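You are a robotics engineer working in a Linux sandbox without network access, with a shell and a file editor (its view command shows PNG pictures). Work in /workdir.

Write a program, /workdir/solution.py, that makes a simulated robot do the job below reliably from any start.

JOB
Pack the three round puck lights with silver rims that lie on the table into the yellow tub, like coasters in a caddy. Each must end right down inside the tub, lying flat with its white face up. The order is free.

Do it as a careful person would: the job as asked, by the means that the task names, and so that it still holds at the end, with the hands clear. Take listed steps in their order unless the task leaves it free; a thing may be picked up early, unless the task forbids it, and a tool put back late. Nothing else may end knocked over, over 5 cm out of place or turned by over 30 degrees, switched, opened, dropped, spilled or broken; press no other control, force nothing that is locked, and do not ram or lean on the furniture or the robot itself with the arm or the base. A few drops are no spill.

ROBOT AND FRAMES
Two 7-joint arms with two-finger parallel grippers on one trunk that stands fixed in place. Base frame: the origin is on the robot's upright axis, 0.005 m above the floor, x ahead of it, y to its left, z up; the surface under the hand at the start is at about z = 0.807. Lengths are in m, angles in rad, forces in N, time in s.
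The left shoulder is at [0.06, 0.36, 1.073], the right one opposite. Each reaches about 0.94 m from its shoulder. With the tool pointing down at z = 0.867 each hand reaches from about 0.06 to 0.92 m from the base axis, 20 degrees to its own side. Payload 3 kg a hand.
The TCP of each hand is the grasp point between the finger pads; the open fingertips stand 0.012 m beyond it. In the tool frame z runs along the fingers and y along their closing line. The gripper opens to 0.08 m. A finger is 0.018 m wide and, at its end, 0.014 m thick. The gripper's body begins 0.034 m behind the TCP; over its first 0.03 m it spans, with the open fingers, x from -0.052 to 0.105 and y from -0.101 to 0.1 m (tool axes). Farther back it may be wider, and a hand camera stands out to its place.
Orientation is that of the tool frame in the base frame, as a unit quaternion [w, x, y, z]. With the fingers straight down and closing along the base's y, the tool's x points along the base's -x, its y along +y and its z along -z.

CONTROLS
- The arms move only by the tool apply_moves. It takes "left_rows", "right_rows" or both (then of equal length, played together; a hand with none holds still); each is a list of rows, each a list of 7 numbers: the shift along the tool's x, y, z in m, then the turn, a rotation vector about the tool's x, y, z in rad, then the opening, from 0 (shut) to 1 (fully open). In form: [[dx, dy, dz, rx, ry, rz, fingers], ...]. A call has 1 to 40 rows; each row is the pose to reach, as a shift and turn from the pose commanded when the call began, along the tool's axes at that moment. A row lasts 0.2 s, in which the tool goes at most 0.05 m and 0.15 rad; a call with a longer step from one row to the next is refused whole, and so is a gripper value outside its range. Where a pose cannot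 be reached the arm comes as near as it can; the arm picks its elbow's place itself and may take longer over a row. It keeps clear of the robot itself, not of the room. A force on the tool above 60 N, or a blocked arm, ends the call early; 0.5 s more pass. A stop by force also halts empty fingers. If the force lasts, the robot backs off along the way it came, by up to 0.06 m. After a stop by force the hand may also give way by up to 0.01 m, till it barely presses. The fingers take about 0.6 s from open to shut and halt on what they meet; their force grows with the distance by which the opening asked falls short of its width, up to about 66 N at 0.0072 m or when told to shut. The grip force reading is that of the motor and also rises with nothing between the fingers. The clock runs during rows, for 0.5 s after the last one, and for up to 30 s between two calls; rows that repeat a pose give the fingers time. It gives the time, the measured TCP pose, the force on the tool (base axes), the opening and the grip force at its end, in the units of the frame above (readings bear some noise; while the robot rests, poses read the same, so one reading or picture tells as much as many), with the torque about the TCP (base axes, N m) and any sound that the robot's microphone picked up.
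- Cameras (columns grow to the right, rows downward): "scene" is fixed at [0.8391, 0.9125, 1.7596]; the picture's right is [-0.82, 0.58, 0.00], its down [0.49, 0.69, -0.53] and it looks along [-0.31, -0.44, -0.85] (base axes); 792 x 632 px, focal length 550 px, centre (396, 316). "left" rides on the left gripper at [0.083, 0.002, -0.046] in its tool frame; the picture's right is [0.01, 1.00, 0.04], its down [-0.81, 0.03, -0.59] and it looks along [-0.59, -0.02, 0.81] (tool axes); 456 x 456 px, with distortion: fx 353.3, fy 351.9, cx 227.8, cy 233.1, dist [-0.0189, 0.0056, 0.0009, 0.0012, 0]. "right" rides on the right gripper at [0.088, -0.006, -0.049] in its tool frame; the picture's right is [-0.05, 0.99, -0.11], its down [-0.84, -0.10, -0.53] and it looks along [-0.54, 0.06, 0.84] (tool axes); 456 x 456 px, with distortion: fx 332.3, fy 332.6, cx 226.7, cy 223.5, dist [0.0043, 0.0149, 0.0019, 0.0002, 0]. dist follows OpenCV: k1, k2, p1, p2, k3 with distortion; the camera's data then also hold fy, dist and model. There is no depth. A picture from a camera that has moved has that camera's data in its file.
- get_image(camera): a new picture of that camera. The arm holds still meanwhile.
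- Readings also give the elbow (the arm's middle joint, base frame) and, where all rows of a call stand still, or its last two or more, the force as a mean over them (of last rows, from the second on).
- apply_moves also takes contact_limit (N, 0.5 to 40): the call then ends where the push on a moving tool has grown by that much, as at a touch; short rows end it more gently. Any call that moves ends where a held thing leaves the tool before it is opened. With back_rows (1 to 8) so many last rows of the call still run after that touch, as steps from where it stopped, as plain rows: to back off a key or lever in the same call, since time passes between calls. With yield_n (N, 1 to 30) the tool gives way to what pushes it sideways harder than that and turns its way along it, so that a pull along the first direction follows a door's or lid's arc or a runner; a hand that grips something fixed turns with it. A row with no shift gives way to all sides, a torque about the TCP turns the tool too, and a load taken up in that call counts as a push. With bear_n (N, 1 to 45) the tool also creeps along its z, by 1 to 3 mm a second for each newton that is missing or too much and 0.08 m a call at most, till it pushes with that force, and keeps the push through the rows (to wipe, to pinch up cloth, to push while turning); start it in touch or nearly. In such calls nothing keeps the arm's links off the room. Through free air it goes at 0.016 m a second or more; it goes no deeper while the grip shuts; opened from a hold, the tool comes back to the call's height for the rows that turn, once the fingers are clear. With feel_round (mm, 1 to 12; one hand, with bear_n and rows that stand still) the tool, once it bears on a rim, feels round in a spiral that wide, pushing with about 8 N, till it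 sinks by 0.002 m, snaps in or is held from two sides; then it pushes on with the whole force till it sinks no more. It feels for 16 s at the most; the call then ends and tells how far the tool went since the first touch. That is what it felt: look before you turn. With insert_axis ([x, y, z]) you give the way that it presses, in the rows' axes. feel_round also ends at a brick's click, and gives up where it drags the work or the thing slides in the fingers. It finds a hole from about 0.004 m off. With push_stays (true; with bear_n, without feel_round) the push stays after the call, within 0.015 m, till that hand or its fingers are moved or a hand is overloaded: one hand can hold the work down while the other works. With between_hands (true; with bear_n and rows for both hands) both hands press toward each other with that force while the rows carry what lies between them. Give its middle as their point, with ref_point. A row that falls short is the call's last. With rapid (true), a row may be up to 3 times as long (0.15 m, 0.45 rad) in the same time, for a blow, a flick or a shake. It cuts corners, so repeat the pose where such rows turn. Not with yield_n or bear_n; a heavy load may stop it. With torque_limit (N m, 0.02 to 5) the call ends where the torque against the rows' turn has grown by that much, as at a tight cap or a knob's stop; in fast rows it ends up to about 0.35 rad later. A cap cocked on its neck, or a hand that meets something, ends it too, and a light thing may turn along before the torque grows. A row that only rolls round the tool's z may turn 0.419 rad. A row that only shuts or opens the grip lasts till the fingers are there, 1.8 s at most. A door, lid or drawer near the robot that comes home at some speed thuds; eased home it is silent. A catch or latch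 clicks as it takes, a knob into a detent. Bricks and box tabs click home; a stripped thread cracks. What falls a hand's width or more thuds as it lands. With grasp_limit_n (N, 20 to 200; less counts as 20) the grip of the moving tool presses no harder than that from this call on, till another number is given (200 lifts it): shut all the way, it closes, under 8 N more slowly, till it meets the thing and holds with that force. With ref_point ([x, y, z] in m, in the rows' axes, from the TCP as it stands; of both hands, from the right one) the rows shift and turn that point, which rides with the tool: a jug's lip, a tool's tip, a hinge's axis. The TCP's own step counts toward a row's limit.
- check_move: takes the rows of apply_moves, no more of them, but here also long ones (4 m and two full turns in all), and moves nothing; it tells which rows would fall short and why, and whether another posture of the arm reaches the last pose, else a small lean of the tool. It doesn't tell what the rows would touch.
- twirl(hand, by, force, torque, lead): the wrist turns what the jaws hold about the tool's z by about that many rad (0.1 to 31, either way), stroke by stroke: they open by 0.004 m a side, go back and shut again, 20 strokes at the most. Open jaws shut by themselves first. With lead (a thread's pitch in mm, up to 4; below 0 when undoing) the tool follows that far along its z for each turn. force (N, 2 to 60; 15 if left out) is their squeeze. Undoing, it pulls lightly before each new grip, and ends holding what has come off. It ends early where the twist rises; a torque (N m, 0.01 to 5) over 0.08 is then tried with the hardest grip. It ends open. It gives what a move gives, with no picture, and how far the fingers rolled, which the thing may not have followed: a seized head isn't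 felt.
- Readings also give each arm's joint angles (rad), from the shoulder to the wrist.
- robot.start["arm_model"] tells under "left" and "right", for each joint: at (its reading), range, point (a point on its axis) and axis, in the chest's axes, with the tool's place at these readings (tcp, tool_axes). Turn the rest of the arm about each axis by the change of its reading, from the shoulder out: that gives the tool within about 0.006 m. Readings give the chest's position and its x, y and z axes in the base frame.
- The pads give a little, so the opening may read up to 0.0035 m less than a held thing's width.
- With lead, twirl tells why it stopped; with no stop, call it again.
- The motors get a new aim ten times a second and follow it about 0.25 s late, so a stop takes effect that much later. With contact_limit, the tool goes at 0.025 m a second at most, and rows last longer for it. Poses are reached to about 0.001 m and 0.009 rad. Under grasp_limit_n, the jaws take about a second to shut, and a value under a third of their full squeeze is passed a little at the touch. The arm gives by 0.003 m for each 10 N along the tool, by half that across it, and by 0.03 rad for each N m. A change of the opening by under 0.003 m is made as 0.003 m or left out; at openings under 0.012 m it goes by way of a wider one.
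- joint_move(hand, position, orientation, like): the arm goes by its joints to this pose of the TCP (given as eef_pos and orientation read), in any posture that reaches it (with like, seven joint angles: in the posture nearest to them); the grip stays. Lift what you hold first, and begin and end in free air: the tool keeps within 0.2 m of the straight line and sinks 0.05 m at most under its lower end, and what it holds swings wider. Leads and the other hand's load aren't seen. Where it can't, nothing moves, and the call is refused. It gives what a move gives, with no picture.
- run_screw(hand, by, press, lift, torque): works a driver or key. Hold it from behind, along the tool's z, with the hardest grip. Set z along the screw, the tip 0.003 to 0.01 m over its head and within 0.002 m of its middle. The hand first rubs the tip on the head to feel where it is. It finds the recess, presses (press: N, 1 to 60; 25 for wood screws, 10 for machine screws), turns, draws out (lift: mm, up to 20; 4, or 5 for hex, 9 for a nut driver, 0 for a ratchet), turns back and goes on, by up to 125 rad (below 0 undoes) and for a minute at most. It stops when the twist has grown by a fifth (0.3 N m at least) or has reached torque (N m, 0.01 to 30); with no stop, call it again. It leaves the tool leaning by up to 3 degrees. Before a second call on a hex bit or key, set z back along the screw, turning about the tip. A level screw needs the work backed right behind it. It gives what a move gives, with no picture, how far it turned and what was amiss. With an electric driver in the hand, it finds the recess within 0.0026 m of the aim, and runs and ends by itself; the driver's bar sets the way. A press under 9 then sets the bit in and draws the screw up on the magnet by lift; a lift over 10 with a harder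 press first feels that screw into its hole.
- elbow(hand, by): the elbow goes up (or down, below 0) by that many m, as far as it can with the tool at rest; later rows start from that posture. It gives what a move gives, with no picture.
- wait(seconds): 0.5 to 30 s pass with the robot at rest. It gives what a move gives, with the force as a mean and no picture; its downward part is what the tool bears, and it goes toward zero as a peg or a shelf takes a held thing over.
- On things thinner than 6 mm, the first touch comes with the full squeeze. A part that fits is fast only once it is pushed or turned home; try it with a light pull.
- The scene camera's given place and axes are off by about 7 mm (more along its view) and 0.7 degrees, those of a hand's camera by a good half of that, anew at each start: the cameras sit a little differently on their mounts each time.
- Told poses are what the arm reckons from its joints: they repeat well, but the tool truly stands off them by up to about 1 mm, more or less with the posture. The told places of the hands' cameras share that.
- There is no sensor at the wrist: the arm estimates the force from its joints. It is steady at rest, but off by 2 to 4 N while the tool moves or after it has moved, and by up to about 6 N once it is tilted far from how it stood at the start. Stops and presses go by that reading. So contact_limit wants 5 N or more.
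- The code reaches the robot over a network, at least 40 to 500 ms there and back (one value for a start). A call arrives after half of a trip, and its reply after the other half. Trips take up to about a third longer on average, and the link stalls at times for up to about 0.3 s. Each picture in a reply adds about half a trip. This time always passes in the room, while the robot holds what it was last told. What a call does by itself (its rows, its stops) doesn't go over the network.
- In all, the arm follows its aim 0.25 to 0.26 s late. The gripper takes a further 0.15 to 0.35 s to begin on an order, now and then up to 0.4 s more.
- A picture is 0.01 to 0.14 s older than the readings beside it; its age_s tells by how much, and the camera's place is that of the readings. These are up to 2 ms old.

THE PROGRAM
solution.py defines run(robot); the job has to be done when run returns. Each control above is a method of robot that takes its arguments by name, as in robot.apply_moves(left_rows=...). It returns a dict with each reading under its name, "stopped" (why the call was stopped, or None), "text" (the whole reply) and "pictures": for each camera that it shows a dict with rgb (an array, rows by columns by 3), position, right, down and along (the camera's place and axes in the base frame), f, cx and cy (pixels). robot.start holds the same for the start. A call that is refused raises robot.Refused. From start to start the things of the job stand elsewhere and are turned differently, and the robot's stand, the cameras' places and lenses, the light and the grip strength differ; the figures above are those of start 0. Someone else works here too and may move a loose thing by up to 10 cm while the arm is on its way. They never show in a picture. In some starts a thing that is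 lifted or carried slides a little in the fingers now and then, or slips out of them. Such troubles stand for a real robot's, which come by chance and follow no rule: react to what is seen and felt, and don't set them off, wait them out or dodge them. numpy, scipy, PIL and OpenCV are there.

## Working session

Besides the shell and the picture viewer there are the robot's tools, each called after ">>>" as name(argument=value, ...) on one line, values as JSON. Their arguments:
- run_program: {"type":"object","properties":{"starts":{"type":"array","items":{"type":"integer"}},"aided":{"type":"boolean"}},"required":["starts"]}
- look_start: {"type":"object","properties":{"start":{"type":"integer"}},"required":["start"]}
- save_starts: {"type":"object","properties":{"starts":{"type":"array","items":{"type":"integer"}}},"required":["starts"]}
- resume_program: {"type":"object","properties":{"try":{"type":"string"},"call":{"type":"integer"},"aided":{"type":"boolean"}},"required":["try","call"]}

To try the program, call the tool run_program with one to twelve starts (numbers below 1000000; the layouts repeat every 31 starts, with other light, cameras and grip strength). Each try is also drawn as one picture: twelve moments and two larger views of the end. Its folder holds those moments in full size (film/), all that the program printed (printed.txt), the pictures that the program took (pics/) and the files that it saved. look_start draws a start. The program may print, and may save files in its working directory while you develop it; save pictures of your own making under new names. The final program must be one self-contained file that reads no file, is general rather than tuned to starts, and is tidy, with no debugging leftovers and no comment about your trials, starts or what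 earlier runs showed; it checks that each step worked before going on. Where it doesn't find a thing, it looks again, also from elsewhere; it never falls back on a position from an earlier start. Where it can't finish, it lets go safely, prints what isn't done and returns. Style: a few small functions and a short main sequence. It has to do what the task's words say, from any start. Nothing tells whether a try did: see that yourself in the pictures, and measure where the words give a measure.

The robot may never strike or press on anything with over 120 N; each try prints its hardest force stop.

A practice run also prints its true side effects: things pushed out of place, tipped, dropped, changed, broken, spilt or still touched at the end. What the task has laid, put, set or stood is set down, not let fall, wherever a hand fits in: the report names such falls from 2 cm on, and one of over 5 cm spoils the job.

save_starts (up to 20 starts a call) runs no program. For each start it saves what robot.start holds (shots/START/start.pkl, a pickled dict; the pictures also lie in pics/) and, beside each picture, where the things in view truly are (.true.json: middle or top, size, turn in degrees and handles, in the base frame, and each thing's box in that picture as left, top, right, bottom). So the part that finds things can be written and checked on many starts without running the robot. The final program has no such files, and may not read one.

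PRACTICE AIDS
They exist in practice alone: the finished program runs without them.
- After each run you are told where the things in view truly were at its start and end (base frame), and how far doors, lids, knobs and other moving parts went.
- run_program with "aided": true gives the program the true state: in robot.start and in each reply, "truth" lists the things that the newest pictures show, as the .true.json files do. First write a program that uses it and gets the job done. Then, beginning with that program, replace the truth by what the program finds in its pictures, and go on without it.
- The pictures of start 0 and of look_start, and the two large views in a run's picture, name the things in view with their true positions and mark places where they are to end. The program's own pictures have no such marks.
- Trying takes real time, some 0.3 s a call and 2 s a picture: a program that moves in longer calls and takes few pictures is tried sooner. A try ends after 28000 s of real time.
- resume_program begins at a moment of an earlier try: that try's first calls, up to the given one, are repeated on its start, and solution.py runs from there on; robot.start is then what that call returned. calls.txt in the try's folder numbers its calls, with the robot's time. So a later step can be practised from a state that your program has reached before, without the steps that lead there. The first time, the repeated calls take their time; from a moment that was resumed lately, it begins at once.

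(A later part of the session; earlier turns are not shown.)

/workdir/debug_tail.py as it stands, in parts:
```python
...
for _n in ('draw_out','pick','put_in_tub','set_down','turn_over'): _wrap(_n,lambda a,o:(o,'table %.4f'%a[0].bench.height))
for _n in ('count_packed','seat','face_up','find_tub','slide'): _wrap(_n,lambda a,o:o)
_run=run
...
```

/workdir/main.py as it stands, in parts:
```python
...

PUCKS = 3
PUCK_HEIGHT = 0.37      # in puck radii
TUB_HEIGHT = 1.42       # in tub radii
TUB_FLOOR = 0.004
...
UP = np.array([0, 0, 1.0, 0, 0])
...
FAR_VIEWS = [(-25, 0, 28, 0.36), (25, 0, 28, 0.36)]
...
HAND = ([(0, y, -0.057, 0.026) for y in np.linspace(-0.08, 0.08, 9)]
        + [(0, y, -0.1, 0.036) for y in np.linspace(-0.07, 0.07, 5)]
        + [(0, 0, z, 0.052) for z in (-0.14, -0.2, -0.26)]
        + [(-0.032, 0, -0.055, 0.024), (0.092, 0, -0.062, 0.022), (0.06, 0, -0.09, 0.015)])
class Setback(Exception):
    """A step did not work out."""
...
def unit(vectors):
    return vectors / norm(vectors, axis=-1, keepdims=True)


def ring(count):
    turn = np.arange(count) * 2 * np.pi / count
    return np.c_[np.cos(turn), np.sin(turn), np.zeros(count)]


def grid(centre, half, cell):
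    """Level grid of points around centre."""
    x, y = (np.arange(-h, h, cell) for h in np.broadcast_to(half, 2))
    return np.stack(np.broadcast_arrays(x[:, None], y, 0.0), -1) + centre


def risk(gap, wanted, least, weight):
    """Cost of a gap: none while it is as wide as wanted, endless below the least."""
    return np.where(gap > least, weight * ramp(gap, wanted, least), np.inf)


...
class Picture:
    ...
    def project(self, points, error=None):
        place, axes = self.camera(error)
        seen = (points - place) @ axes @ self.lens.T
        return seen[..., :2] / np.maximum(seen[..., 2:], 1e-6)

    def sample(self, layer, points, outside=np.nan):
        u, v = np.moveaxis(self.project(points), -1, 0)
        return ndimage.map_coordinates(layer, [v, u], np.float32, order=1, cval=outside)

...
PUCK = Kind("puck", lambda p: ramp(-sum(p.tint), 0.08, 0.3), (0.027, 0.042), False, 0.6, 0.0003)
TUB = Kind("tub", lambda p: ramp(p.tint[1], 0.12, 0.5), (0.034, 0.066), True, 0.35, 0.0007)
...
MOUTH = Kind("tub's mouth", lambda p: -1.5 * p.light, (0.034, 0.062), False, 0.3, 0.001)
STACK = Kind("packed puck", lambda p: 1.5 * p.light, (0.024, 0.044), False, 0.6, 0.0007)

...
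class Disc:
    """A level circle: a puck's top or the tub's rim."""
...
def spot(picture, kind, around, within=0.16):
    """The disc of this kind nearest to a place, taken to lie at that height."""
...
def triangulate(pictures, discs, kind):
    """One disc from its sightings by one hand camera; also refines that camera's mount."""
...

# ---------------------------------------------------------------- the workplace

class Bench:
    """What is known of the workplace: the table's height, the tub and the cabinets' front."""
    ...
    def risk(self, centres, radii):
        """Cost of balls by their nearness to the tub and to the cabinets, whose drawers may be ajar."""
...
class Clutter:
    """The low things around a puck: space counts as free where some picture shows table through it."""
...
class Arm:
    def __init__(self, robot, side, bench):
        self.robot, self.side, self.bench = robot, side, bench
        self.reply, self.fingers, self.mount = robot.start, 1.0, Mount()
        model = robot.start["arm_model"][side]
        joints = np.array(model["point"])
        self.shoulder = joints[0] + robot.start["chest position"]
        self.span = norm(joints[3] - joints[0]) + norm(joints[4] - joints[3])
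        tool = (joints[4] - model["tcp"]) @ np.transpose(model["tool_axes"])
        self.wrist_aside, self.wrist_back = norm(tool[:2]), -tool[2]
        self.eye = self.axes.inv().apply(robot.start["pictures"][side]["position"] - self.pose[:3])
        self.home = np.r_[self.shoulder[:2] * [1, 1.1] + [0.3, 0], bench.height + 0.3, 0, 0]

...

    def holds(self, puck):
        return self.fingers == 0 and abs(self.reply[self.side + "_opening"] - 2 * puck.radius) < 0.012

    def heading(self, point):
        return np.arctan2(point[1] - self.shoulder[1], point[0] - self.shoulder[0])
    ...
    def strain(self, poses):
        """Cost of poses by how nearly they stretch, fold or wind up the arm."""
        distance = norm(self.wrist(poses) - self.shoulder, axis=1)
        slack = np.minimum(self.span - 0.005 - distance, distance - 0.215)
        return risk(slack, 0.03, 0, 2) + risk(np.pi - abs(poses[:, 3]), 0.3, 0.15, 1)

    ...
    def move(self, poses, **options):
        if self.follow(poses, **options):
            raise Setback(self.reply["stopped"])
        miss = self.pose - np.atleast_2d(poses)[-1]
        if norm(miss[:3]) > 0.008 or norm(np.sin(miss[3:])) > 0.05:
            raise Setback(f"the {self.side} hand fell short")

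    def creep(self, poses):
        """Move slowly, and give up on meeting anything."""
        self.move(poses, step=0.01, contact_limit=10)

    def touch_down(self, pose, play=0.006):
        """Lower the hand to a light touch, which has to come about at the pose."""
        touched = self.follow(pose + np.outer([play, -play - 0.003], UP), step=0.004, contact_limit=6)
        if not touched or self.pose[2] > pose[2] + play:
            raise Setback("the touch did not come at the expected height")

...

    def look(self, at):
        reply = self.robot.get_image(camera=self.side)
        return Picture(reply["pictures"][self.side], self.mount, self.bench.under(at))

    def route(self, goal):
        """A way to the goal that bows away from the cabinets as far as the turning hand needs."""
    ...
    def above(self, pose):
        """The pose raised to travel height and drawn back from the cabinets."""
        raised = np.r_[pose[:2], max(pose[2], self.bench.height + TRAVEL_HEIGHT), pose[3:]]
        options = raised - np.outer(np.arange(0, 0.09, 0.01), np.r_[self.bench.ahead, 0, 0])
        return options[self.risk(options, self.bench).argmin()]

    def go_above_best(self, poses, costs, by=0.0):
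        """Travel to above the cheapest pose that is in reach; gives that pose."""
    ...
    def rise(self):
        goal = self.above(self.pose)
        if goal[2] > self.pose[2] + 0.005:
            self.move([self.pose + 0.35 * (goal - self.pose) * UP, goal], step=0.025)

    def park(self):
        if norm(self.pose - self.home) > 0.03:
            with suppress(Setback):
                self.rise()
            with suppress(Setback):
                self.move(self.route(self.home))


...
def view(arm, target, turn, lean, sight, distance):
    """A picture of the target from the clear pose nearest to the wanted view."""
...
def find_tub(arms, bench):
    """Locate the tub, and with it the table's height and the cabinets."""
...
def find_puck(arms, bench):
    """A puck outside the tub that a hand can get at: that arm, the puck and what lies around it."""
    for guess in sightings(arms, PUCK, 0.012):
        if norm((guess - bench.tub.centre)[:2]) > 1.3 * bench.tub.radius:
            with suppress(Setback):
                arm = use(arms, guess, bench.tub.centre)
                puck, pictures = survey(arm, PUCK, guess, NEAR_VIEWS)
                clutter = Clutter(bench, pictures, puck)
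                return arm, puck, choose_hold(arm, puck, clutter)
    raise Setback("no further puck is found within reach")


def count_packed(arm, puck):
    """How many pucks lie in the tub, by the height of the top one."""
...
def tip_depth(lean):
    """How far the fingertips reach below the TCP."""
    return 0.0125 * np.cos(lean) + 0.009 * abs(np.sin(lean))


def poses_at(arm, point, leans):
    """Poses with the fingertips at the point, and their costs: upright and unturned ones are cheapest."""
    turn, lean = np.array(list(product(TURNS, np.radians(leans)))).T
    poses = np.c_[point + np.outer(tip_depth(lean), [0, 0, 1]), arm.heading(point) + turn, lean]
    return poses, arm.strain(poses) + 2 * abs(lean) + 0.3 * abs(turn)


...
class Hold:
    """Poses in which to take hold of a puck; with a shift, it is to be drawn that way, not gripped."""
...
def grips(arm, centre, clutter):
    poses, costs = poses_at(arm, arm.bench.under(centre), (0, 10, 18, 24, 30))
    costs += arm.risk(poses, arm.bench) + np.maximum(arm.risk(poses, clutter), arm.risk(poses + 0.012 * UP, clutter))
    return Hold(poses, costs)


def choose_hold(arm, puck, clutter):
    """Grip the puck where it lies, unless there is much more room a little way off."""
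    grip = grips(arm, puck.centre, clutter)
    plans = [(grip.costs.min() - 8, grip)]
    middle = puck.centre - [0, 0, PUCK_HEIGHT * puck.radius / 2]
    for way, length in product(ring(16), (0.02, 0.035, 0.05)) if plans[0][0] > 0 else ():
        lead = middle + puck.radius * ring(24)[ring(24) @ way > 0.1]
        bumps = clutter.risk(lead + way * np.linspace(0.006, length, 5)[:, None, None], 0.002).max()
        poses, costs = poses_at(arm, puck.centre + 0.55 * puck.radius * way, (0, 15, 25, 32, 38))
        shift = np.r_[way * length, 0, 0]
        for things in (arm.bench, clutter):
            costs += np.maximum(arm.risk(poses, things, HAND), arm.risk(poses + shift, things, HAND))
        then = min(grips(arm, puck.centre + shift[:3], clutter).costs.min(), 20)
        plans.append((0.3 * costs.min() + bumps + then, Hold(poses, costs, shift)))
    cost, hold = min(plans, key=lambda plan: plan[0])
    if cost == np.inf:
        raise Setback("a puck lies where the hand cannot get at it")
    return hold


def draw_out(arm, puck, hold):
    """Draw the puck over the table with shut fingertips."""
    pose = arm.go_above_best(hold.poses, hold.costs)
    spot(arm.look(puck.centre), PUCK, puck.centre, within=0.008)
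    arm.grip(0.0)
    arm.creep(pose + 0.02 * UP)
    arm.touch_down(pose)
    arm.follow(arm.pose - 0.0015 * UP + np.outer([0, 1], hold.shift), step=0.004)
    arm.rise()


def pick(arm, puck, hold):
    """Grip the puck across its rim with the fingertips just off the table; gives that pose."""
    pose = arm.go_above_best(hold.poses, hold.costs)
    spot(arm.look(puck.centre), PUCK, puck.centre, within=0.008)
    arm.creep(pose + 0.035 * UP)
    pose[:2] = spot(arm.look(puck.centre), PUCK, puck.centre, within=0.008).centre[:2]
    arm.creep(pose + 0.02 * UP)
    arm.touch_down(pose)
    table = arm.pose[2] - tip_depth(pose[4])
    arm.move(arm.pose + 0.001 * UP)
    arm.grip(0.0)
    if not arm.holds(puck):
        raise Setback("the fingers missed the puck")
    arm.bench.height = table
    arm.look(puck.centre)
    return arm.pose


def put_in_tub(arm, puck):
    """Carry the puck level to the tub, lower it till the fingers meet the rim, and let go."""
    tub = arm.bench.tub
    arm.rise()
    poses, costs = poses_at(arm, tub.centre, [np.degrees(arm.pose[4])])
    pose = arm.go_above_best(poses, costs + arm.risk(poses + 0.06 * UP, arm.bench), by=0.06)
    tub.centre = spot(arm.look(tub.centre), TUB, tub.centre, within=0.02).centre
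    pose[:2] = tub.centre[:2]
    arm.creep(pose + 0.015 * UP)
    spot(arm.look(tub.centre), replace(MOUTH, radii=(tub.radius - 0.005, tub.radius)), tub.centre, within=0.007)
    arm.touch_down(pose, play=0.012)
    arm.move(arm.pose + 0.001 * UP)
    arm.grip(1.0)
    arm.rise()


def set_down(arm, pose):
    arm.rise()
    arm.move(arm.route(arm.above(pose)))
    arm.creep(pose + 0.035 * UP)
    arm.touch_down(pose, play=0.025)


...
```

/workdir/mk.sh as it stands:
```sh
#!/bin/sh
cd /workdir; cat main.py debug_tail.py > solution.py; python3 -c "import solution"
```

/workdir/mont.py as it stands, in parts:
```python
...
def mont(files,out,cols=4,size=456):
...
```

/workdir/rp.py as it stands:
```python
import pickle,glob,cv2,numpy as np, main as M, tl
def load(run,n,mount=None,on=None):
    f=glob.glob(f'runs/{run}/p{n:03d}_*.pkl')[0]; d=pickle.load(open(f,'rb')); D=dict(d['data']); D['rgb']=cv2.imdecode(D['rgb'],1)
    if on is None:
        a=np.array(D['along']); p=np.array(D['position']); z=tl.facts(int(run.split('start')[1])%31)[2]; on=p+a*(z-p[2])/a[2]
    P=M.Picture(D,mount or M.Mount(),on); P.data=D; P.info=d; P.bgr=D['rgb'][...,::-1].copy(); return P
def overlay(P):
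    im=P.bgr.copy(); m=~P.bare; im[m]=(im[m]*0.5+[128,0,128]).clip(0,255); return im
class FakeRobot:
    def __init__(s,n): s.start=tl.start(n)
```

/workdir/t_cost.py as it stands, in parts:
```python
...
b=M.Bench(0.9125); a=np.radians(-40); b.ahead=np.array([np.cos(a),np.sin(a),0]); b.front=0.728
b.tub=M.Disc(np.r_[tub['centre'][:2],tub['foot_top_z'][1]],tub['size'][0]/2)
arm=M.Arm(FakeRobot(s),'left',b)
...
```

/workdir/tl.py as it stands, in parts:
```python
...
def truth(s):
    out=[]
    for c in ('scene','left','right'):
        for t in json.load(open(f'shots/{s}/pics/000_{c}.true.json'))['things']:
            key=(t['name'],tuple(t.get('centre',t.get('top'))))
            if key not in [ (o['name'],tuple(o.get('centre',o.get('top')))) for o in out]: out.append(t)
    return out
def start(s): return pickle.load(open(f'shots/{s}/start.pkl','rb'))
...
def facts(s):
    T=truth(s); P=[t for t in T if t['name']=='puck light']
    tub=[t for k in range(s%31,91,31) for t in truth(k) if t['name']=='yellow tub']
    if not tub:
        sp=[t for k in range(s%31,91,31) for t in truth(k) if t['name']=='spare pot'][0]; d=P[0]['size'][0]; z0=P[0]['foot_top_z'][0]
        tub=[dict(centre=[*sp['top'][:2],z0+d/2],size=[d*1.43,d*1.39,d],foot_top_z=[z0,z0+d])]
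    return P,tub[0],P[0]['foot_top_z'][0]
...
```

```bash
cd /workdir && cp main.py main_v2.py && python3 - <<'EOF'
s=open('main.py').read()
def rep(a,b):
    global s
    assert s.count(a)==1,(s.count(a),a)
    s=s.replace(a,b)
rep('''(0.024, 0.044), False, 0.6, 0.0007)''','''(0.024, 0.044), False, 0.76, 0.0007)''')
rep('''PUCKS = 3
''','''PUCKS = 3
ROUNDS = 30
''')
rep('''    def holds(self, puck):
        return self.fingers == 0 and abs(self.reply[self.side + "_opening"] - 2 * puck.radius) < 0.012

''','')
rep('''    def look(self, at):''','''    def grasp(self, puck):
        """Shut the fingers; tells whether the puck is between them."""
        self.grip(0.0)
        return abs(self.reply[self.side + "_opening"] - 2 * puck.radius) < 0.012

    def look(self, at):''')
rep('''# ---------------------------------------------------------------- the workplace
''','''def has_slid(puck, gripped, later):
    """Whether the edges of a held puck have moved in the hand's picture since it was gripped."""
    top = puck.centre + ring(200)[:, None] * np.linspace(0.6, 1, 20)[:, None] * puck.radius
    u, v = gripped.project(top.reshape(-1, 3)).T
    before, after = (np.sqrt(ndimage.gaussian_gradient_magnitude(p.light, 1.0)) for p in (gripped, later))
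    pattern = ndimage.map_coordinates(before, [v, u], order=1, mode="nearest")

    def likeness(shift):
        return np.corrcoef(pattern, ndimage.map_coordinates(after, [v + shift, u], order=1, mode="nearest"))[0, 1]

    return abs(max(range(-40, 41), key=likeness)) > 7


# ---------------------------------------------------------------- the workplace
''')
a=s.index('def choose_hold'); b=s.index('def draw_out')
s=s[:a]+'''def choose_hold(arm, puck, clutter):
    """Grip the puck where it lies, unless it is much easier to get at a little way off."""
    grip = grips(arm, puck.centre, clutter)
    plans = [(grip.costs.min() - 8, grip)]
    middle = puck.centre - [0, 0, PUCK_HEIGHT * puck.radius / 2]
    for way, length in product(ring(24), (0.02, 0.035, 0.05, 0.08, 0.11, 0.14)) if plans[0][0] > 0 else ():
        shift = np.r_[way * length, 0, 0]
        track = middle + np.linspace(0.3, 1, 12)[:, None, None] * shift[:3]
        lead = ring(24)[ring(24) @ way > -0.1]
        bumps = 2 * clutter.risk(track + (puck.radius - 0.005) * lead, 0.002).max()
        if bumps < np.inf:
            poses, costs = poses_at(arm, puck.centre + 0.55 * puck.radius * way, (0, 15, 25, 32, 38))
            costs += np.max([arm.strain(on) + arm.risk(on, arm.bench, HAND) + arm.risk(on, clutter, HAND)
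                             for on in np.linspace(poses, poses + shift, 2 + int(length / 0.03))], 0)
            goal = puck.centre + shift[:3]
            then = min(grips(arm, goal, clutter).costs.min(), 20 + 30 * norm(goal - arm.home[:3]))
            plans.append((0.4 * costs.min() + bumps + 10 * length + then, Hold(poses, costs, shift)))
    cost, hold = min(plans, key=lambda plan: plan[0])
    if cost == np.inf:
        raise Setback("a puck lies where the hand cannot get at it")
    return hold


'''+s[b:]
a=s.index('def pick(')
s=s[:a]+'''def pick(arm, puck, hold):
    """Grip the puck across its rim with the fingertips just off the table; gives that pose."""
    pose = arm.go_above_best(hold.poses, hold.costs)
    spot(arm.look(puck.centre), PUCK, puck.centre, within=0.006)
    arm.creep(pose + 0.035 * UP)
    spot(arm.look(puck.centre), PUCK, puck.centre, within=0.008)
    arm.creep(pose + 0.02 * UP)
    arm.touch_down(pose)
    table = arm.pose[2] - tip_depth(pose[4])
    arm.move(np.r_[pose[:2], arm.pose[2] + 0.003, pose[3:]])
    if not arm.grasp(puck):
        raise Setback("the fingers missed the puck")
    arm.bench.height = table
    return arm.pose


def put_in_tub(arm, puck):
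    """Carry the puck level to the tub, lower it till the fingers meet the rim, and let go."""
    tub = arm.bench.tub
    gripped = arm.look(puck.centre)
    arm.rise()
    poses, costs = poses_at(arm, tub.centre, [np.degrees(arm.pose[4])])
    pose = arm.go_above_best(poses, costs + arm.risk(poses + 0.06 * UP, arm.bench), by=0.06)
    tub.centre = spot(arm.look(tub.centre), TUB, tub.centre, within=0.02).centre
    pose[:2] = tub.centre[:2]
    arm.creep(pose + 0.015 * UP)
    spot(arm.look(tub.centre), replace(MOUTH, radii=(tub.radius - 0.005, tub.radius)), tub.centre, within=0.007)
    arm.touch_down(pose, play=0.012)
    arm.move(arm.pose + 0.001 * UP)
    if has_slid(puck, gripped, arm.look(tub.centre)):
        raise Setback("the puck has slid in the fingers")
    arm.grip(1.0)
    arm.rise()


def set_down(arm, pose):
    arm.rise()
    arm.move(arm.route(arm.above(pose)))
    arm.creep(pose + 0.035 * UP)
    arm.touch_down(pose, play=0.025)


def pack(arm, puck, hold):
    pose = pick(arm, puck, hold)
    try:
        put_in_tub(arm, puck)
    except Setback:
        if arm.fingers == 0 and arm.grasp(puck):
            set_down(arm, pose)
            arm.bench.tub = None
        raise


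def run(robot):
    bench = Bench((robot.start["left_eef_pos"][2] + robot.start["right_eef_pos"][2]) / 2 - 0.3)
    arms = [Arm(robot, side, bench) for side in ("left", "right")]
    packed = 0
    for _ in range(14):
        try:
            bench.tub = bench.tub or find_tub(arms, bench)
            arm, puck, hold = find_puck(arms, bench)
            if hold.shift is None:
                pack(arm, puck, hold)
                packed += 1
                count_packed(arm, puck)
            else:
                draw_out(arm, puck, hold)
        except Setback as setback:
            print("Setback:", setback)
        for arm in arms:
            if arm.fingers < 1:
                arm.grip(1.0)
            arm.park()
        if packed == PUCKS:
            return
    print(f"Not done: {packed} of {PUCKS} puck lights lie in the tub.")
'''
open('main.py','w').write(s)
EOF
cat >> t_cost.py <<'EOF'
    import time; t=time.time(); h=M.choose_hold(arm,puck,cl); print('  CHOICE',h.shift,np.degrees(h.poses[h.costs.argmin(),3:]),h.costs.min(),'then',None if h.shift is None else M.grips(arm,puck.centre+h.shift[:3],cl).costs.min(),'%.1fs'%(time.time()-t))
EOF
python3 t_cost.py 009_start26 69 92 158 181 204 | grep -E "CHOICE|Disc|Error"; grep -E "^      #(5[0-5]|9[3-8]|13[6-9]|14[01]) " runs/009_start19/printed.txt | sed 's/ q \[[^]]*\]//' | cut -c1-170; grep put_in_tub runs/009_start19/printed.txt
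```

```text
69 Disc(centre=array([0.941, 0.08 , 0.924]), radius=np.float64(0.03398985365934156), score=1.0) gap 0.05815926789040926
  CHOICE [-0.014  0.014  0.     0.     0.   ] [-27.077  38.   ] 7.76123593565281 then inf 1.1s
92 Disc(centre=array([0.927, 0.095, 0.925]), radius=np.float64(0.03386711584962917), score=1.0) gap 0.07884278972252512
  CHOICE [-0.02  0.    0.    0.    0.  ] [-37.336  38.   ] 4.197415190384846 then inf 1.0s
158 Disc(centre=array([0.907, 0.095, 0.925]), radius=np.float64(0.03393748344318501), score=1.0) gap 0.09430423435870383
  CHOICE [-0.019  0.005  0.     0.     0.   ] [-37.395  38.   ] 3.433517827081716 then inf 0.7s
181 Disc(centre=array([0.916, 0.092, 0.925]), radius=np.float64(0.03394988906671336), score=1.0) gap 0.0855131066611059
  CHOICE [0.01  0.017 0.    0.    0.   ] [-16.248  38.   ] 6.368690021437079 then inf 0.8s
204 Disc(centre=array([0.929, 0.107, 0.925]), radius=np.float64(0.03386679751528468), score=1.0) gap 0.08467111682843864
  CHOICE [-0.017 -0.01   0.     0.     0.   ] [-27.109  38.   ] 3.6270719341408535 then inf 1.0s
      #50 t=62.4 l [0.4103, 0.4071, 1.0557] F [0.3, -0.7, -0.9] op 0.0724 
      #52 t=65.0 l [0.4109, 0.4078, 1.0369] F [1.0, 0.6, -0.2] op 0.0724 stopped in row 7 (left hand): the force on the tool changed by as much as was asked; the commande
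      #53 t=65.9 l [0.4109, 0.4074, 1.0375] F [1.0, -0.5, -1.4] op 0.0724 
      #54 t=67.0 l [0.411, 0.4074, 1.0376] F [1.0, -0.5, -0.7] op 0.08 
      #55 t=68.2 l [0.4099, 0.4082, 1.0642] F [1.9, -0.2, -1.6] op 0.08 
      #93 t=116.1 l [0.4111, 0.4071, 1.0543] F [1.0, -0.4, 0.0] op 0.0744 
      #95 t=118.7 l [0.4116, 0.4086, 1.0369] F [2.7, 0.0, 1.2] op 0.0744 stopped in row 8 (left hand): the force on the tool changed by as much as was asked; the commande
      #96 t=119.7 l [0.4115, 0.4085, 1.0374] F [2.7, 1.4, -1.0] op 0.0744 
      #97 t=120.8 l [0.4112, 0.4086, 1.0371] F [1.9, 1.6, -0.3] op 0.08 
      #98 t=122.0 l [0.4112, 0.4083, 1.065] F [0.8, 0.0, -0.5] op 0.08 
      #136 t=170.5 l [0.4096, 0.418, 1.0545] F [1.2, 1.3, -0.4] op 0.0724 
      #138 t=173.1 l [0.4099, 0.4181, 1.0364] F [1.9, 1.2, -0.6] op 0.0724 stopped in row 7 (left hand): the force on the tool changed by as much as was asked; the comman
      #139 t=174.1 l [0.409, 0.4185, 1.0371] F [1.4, 1.5, -0.8] op 0.0724 
      #140 t=175.8 l [0.4092, 0.4185, 1.0372] F [1.5, 1.6, -0.3] op 0.08 
      #141 t=176.9 l [0.4097, 0.4179, 1.0643] F [1.5, 1.2, -1.5] op 0.08 
  > put_in_tub #45-55 (None, 'table 0.9490') | P[0.349,0.016,0.956] P[0.279,0.66,0.956] P[0.409,0.406,0.961] T[0.41,0.409,0.987]
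  > put_in_tub #88-98 (None, 'table 0.9492') | P[0.408,0.426,0.975] P[0.279,0.66,0.956] P[0.409,0.416,0.961] T[0.409,0.419,0.987]
  > put_in_tub #131-141 (None, 'table 0.9490') | P[0.408,0.426,0.974] P[0.408,0.412,0.988] P[0.408,0.417,0.96] T[0.409,0.42,0.987]
```

```bash
cd /workdir && cat > t_map.py <<'EOF'
import sys
from rp import *; from mont import mont
np.set_printoptions(precision=3,suppress=True,linewidth=200)
run='009_start26'; s=26
P,tub,z=tl.facts(s%31)
for t in tl.truth(s):
    c=t.get('centre',t.get('top'))
    if np.hypot(c[0]-0.9,c[1]-0.1)<0.3 and c[2]<1.0: print(t['name'],c,t.get('size'))
b=M.Bench(0.9125); a=np.radians(-40); b.ahead=np.array([np.cos(a),np.sin(a),0]); b.front=0.728
b.tub=M.Disc(np.r_[tub['centre'][:2],tub['foot_top_z'][1]],tub['size'][0]/2)
arm=M.Arm(FakeRobot(s),'left',b); ims=[]
print(tl.start(s)['arm_model']['left']['range'],arm.span,arm.wrist_aside,arm.wrist_back)
for first in (69,158):
    pics=[load(run,first+3*k,arm.mount,[0.92,0.08,b.height]) for k in range(4)]
    ds=[M.spot(p,M.PUCK,np.array([0.92,0.08,b.height+0.012])) for p in pics]
    puck=M.triangulate(pics,ds,M.PUCK); cl=M.Clutter(b,pics,puck)
    for h in (0.006,0.02,0.035):
        g=M.grid(np.r_[0.88,0.09,b.height+h],0.25,0.001); r=cl.risk(g,0.002)
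        im=np.dstack([pics[0].sample(pics[0].bgr[...,k].astype(np.float32),g-[0,0,h],0) for k in range(3)])
        im[np.isinf(r)]=im[np.isinf(r)]*.5+[128,0,128]; im=np.ascontiguousarray(im[::-1,::-1].astype(np.uint8)); cv2.putText(im,'%d h=%.3f'%(first,h),(5,25),0,.8,(255,255,255),2); ims.append(im)
mont(ims,'v/a.png',3,500)
EOF
python3 t_map.py
```

```text
puck light [0.941, 0.08, 0.919] [0.068, 0.068, 0.013]
bar pull [0.704, -0.127, 0.918] [0.141, 0.038, 0.011]
[[-2.86234, 2.86234], [-1.72788, 1.72788], [-2.86234, 2.86234], [0.10472, 3.03687], [-2.86234, 2.86234], [-0.57596, 3.12414], [-3.64774, 2.07694]] 0.7193563443313706 0.08798155206560122 0.20698803
```

View /workdir/v/a.png

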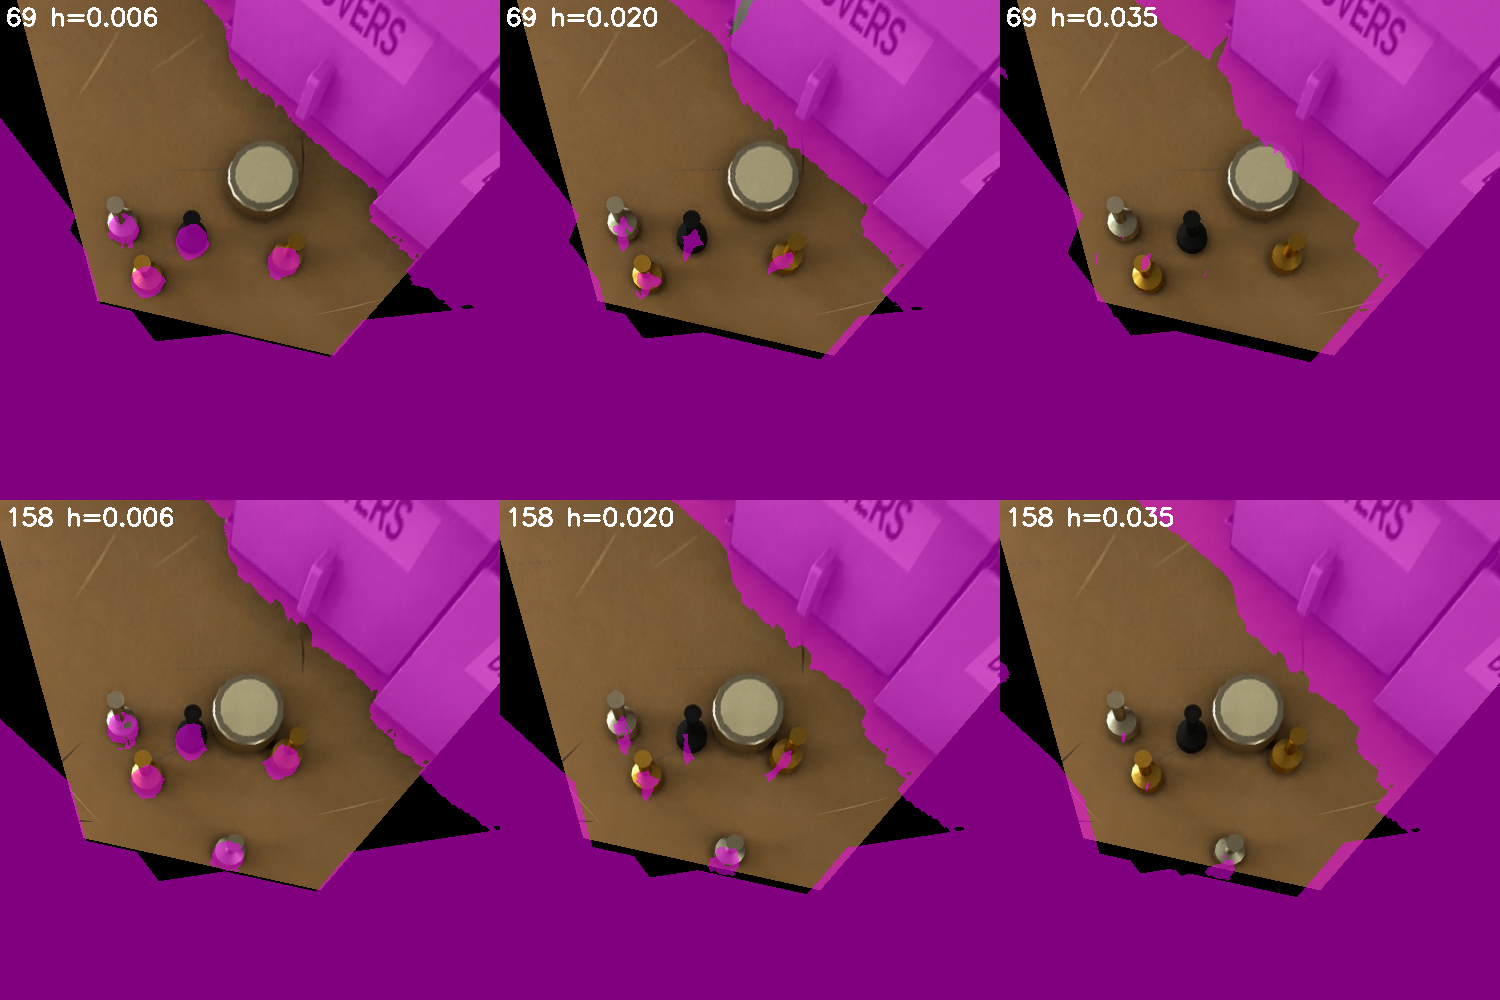

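```bash
cd /workdir && python3 - <<'EOF'
s=open('main.py').read()
def rep(a,b):
    global s
    assert s.count(a)==1,(s.count(a),a)
    s=s.replace(a,b)
a=s.index('def choose_hold'); b=s.index('def draw_out')
s=s[:a]+'''def draws(arm, puck, clutter):
    """Ways to draw the puck over the table, each with its cost and that of the grip that follows."""
    middle = puck.centre - [0, 0, PUCK_HEIGHT * puck.radius / 2]
    for way, length in product(ring(24), (0.02, 0.035, 0.05, 0.08, 0.11)):
        shift, goal = np.r_[way * length, 0, 0], puck.centre + way * length
        lead = middle + (puck.radius - 0.005) * ring(24)[ring(24) @ way > -0.1]
        bumps = 2 * clutter.risk(np.linspace(lead + 0.006 * way, lead + length * way, 12), 0.002).max()
        if bumps < np.inf:
            poses, costs = poses_at(arm, puck.centre + 0.55 * puck.radius * way, (0, 15, 25, 32, 38))
            costs += np.max([arm.strain(on) + arm.risk(on, arm.bench, HAND) + arm.risk(on, clutter, HAND)
                             for on in np.linspace(poses, poses + shift, 2 + int(length / 0.03))], 0)
            then = min(grips(arm, goal, clutter).costs.min(), 20 + 30 * norm(goal - arm.home[:3]))
            yield 0.4 * costs.min() + bumps + 10 * length + then, Hold(poses, costs, shift)


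def choose_hold(arm, puck, pictures):
    """Grip the puck where it lies, unless it is much easier to get at a little way off."""
    grip = grips(arm, puck.centre, Clutter(arm.bench, pictures, puck))
    if grip.costs.min() < 4:
        return grip
    nearer = puck.centre + 0.16 * unit((arm.shoulder - puck.centre) * [1, 1, 0])
    clutter = Clutter(arm.bench, pictures + [view(arm, nearer, *wanted) for wanted in FAR_VIEWS], puck)
    grip = grips(arm, puck.centre, clutter)
    cost, hold = min([(grip.costs.min() - 8, grip), *draws(arm, puck, clutter)], key=lambda plan: plan[0])
    if cost == np.inf:
        raise Setback("a puck lies where the hand cannot get at it")
    return hold


'''+s[b:]
rep('''                clutter = Clutter(bench, pictures, puck)
                return arm, puck, choose_hold(arm, puck, clutter)''','''                return arm, puck, choose_hold(arm, puck, pictures)''')
rep('arm.move(arm.pose + 0.001 * UP)','arm.move(arm.pose + 0.0015 * UP)')
open('main.py','w').write(s)
t=open('debug_tail.py').read()
t=t.replace("'find_tub','slide')","'find_tub','has_slid')")
open('debug_tail.py','w').write(t)
EOF
./mk.sh
```

```text
(no output)
```

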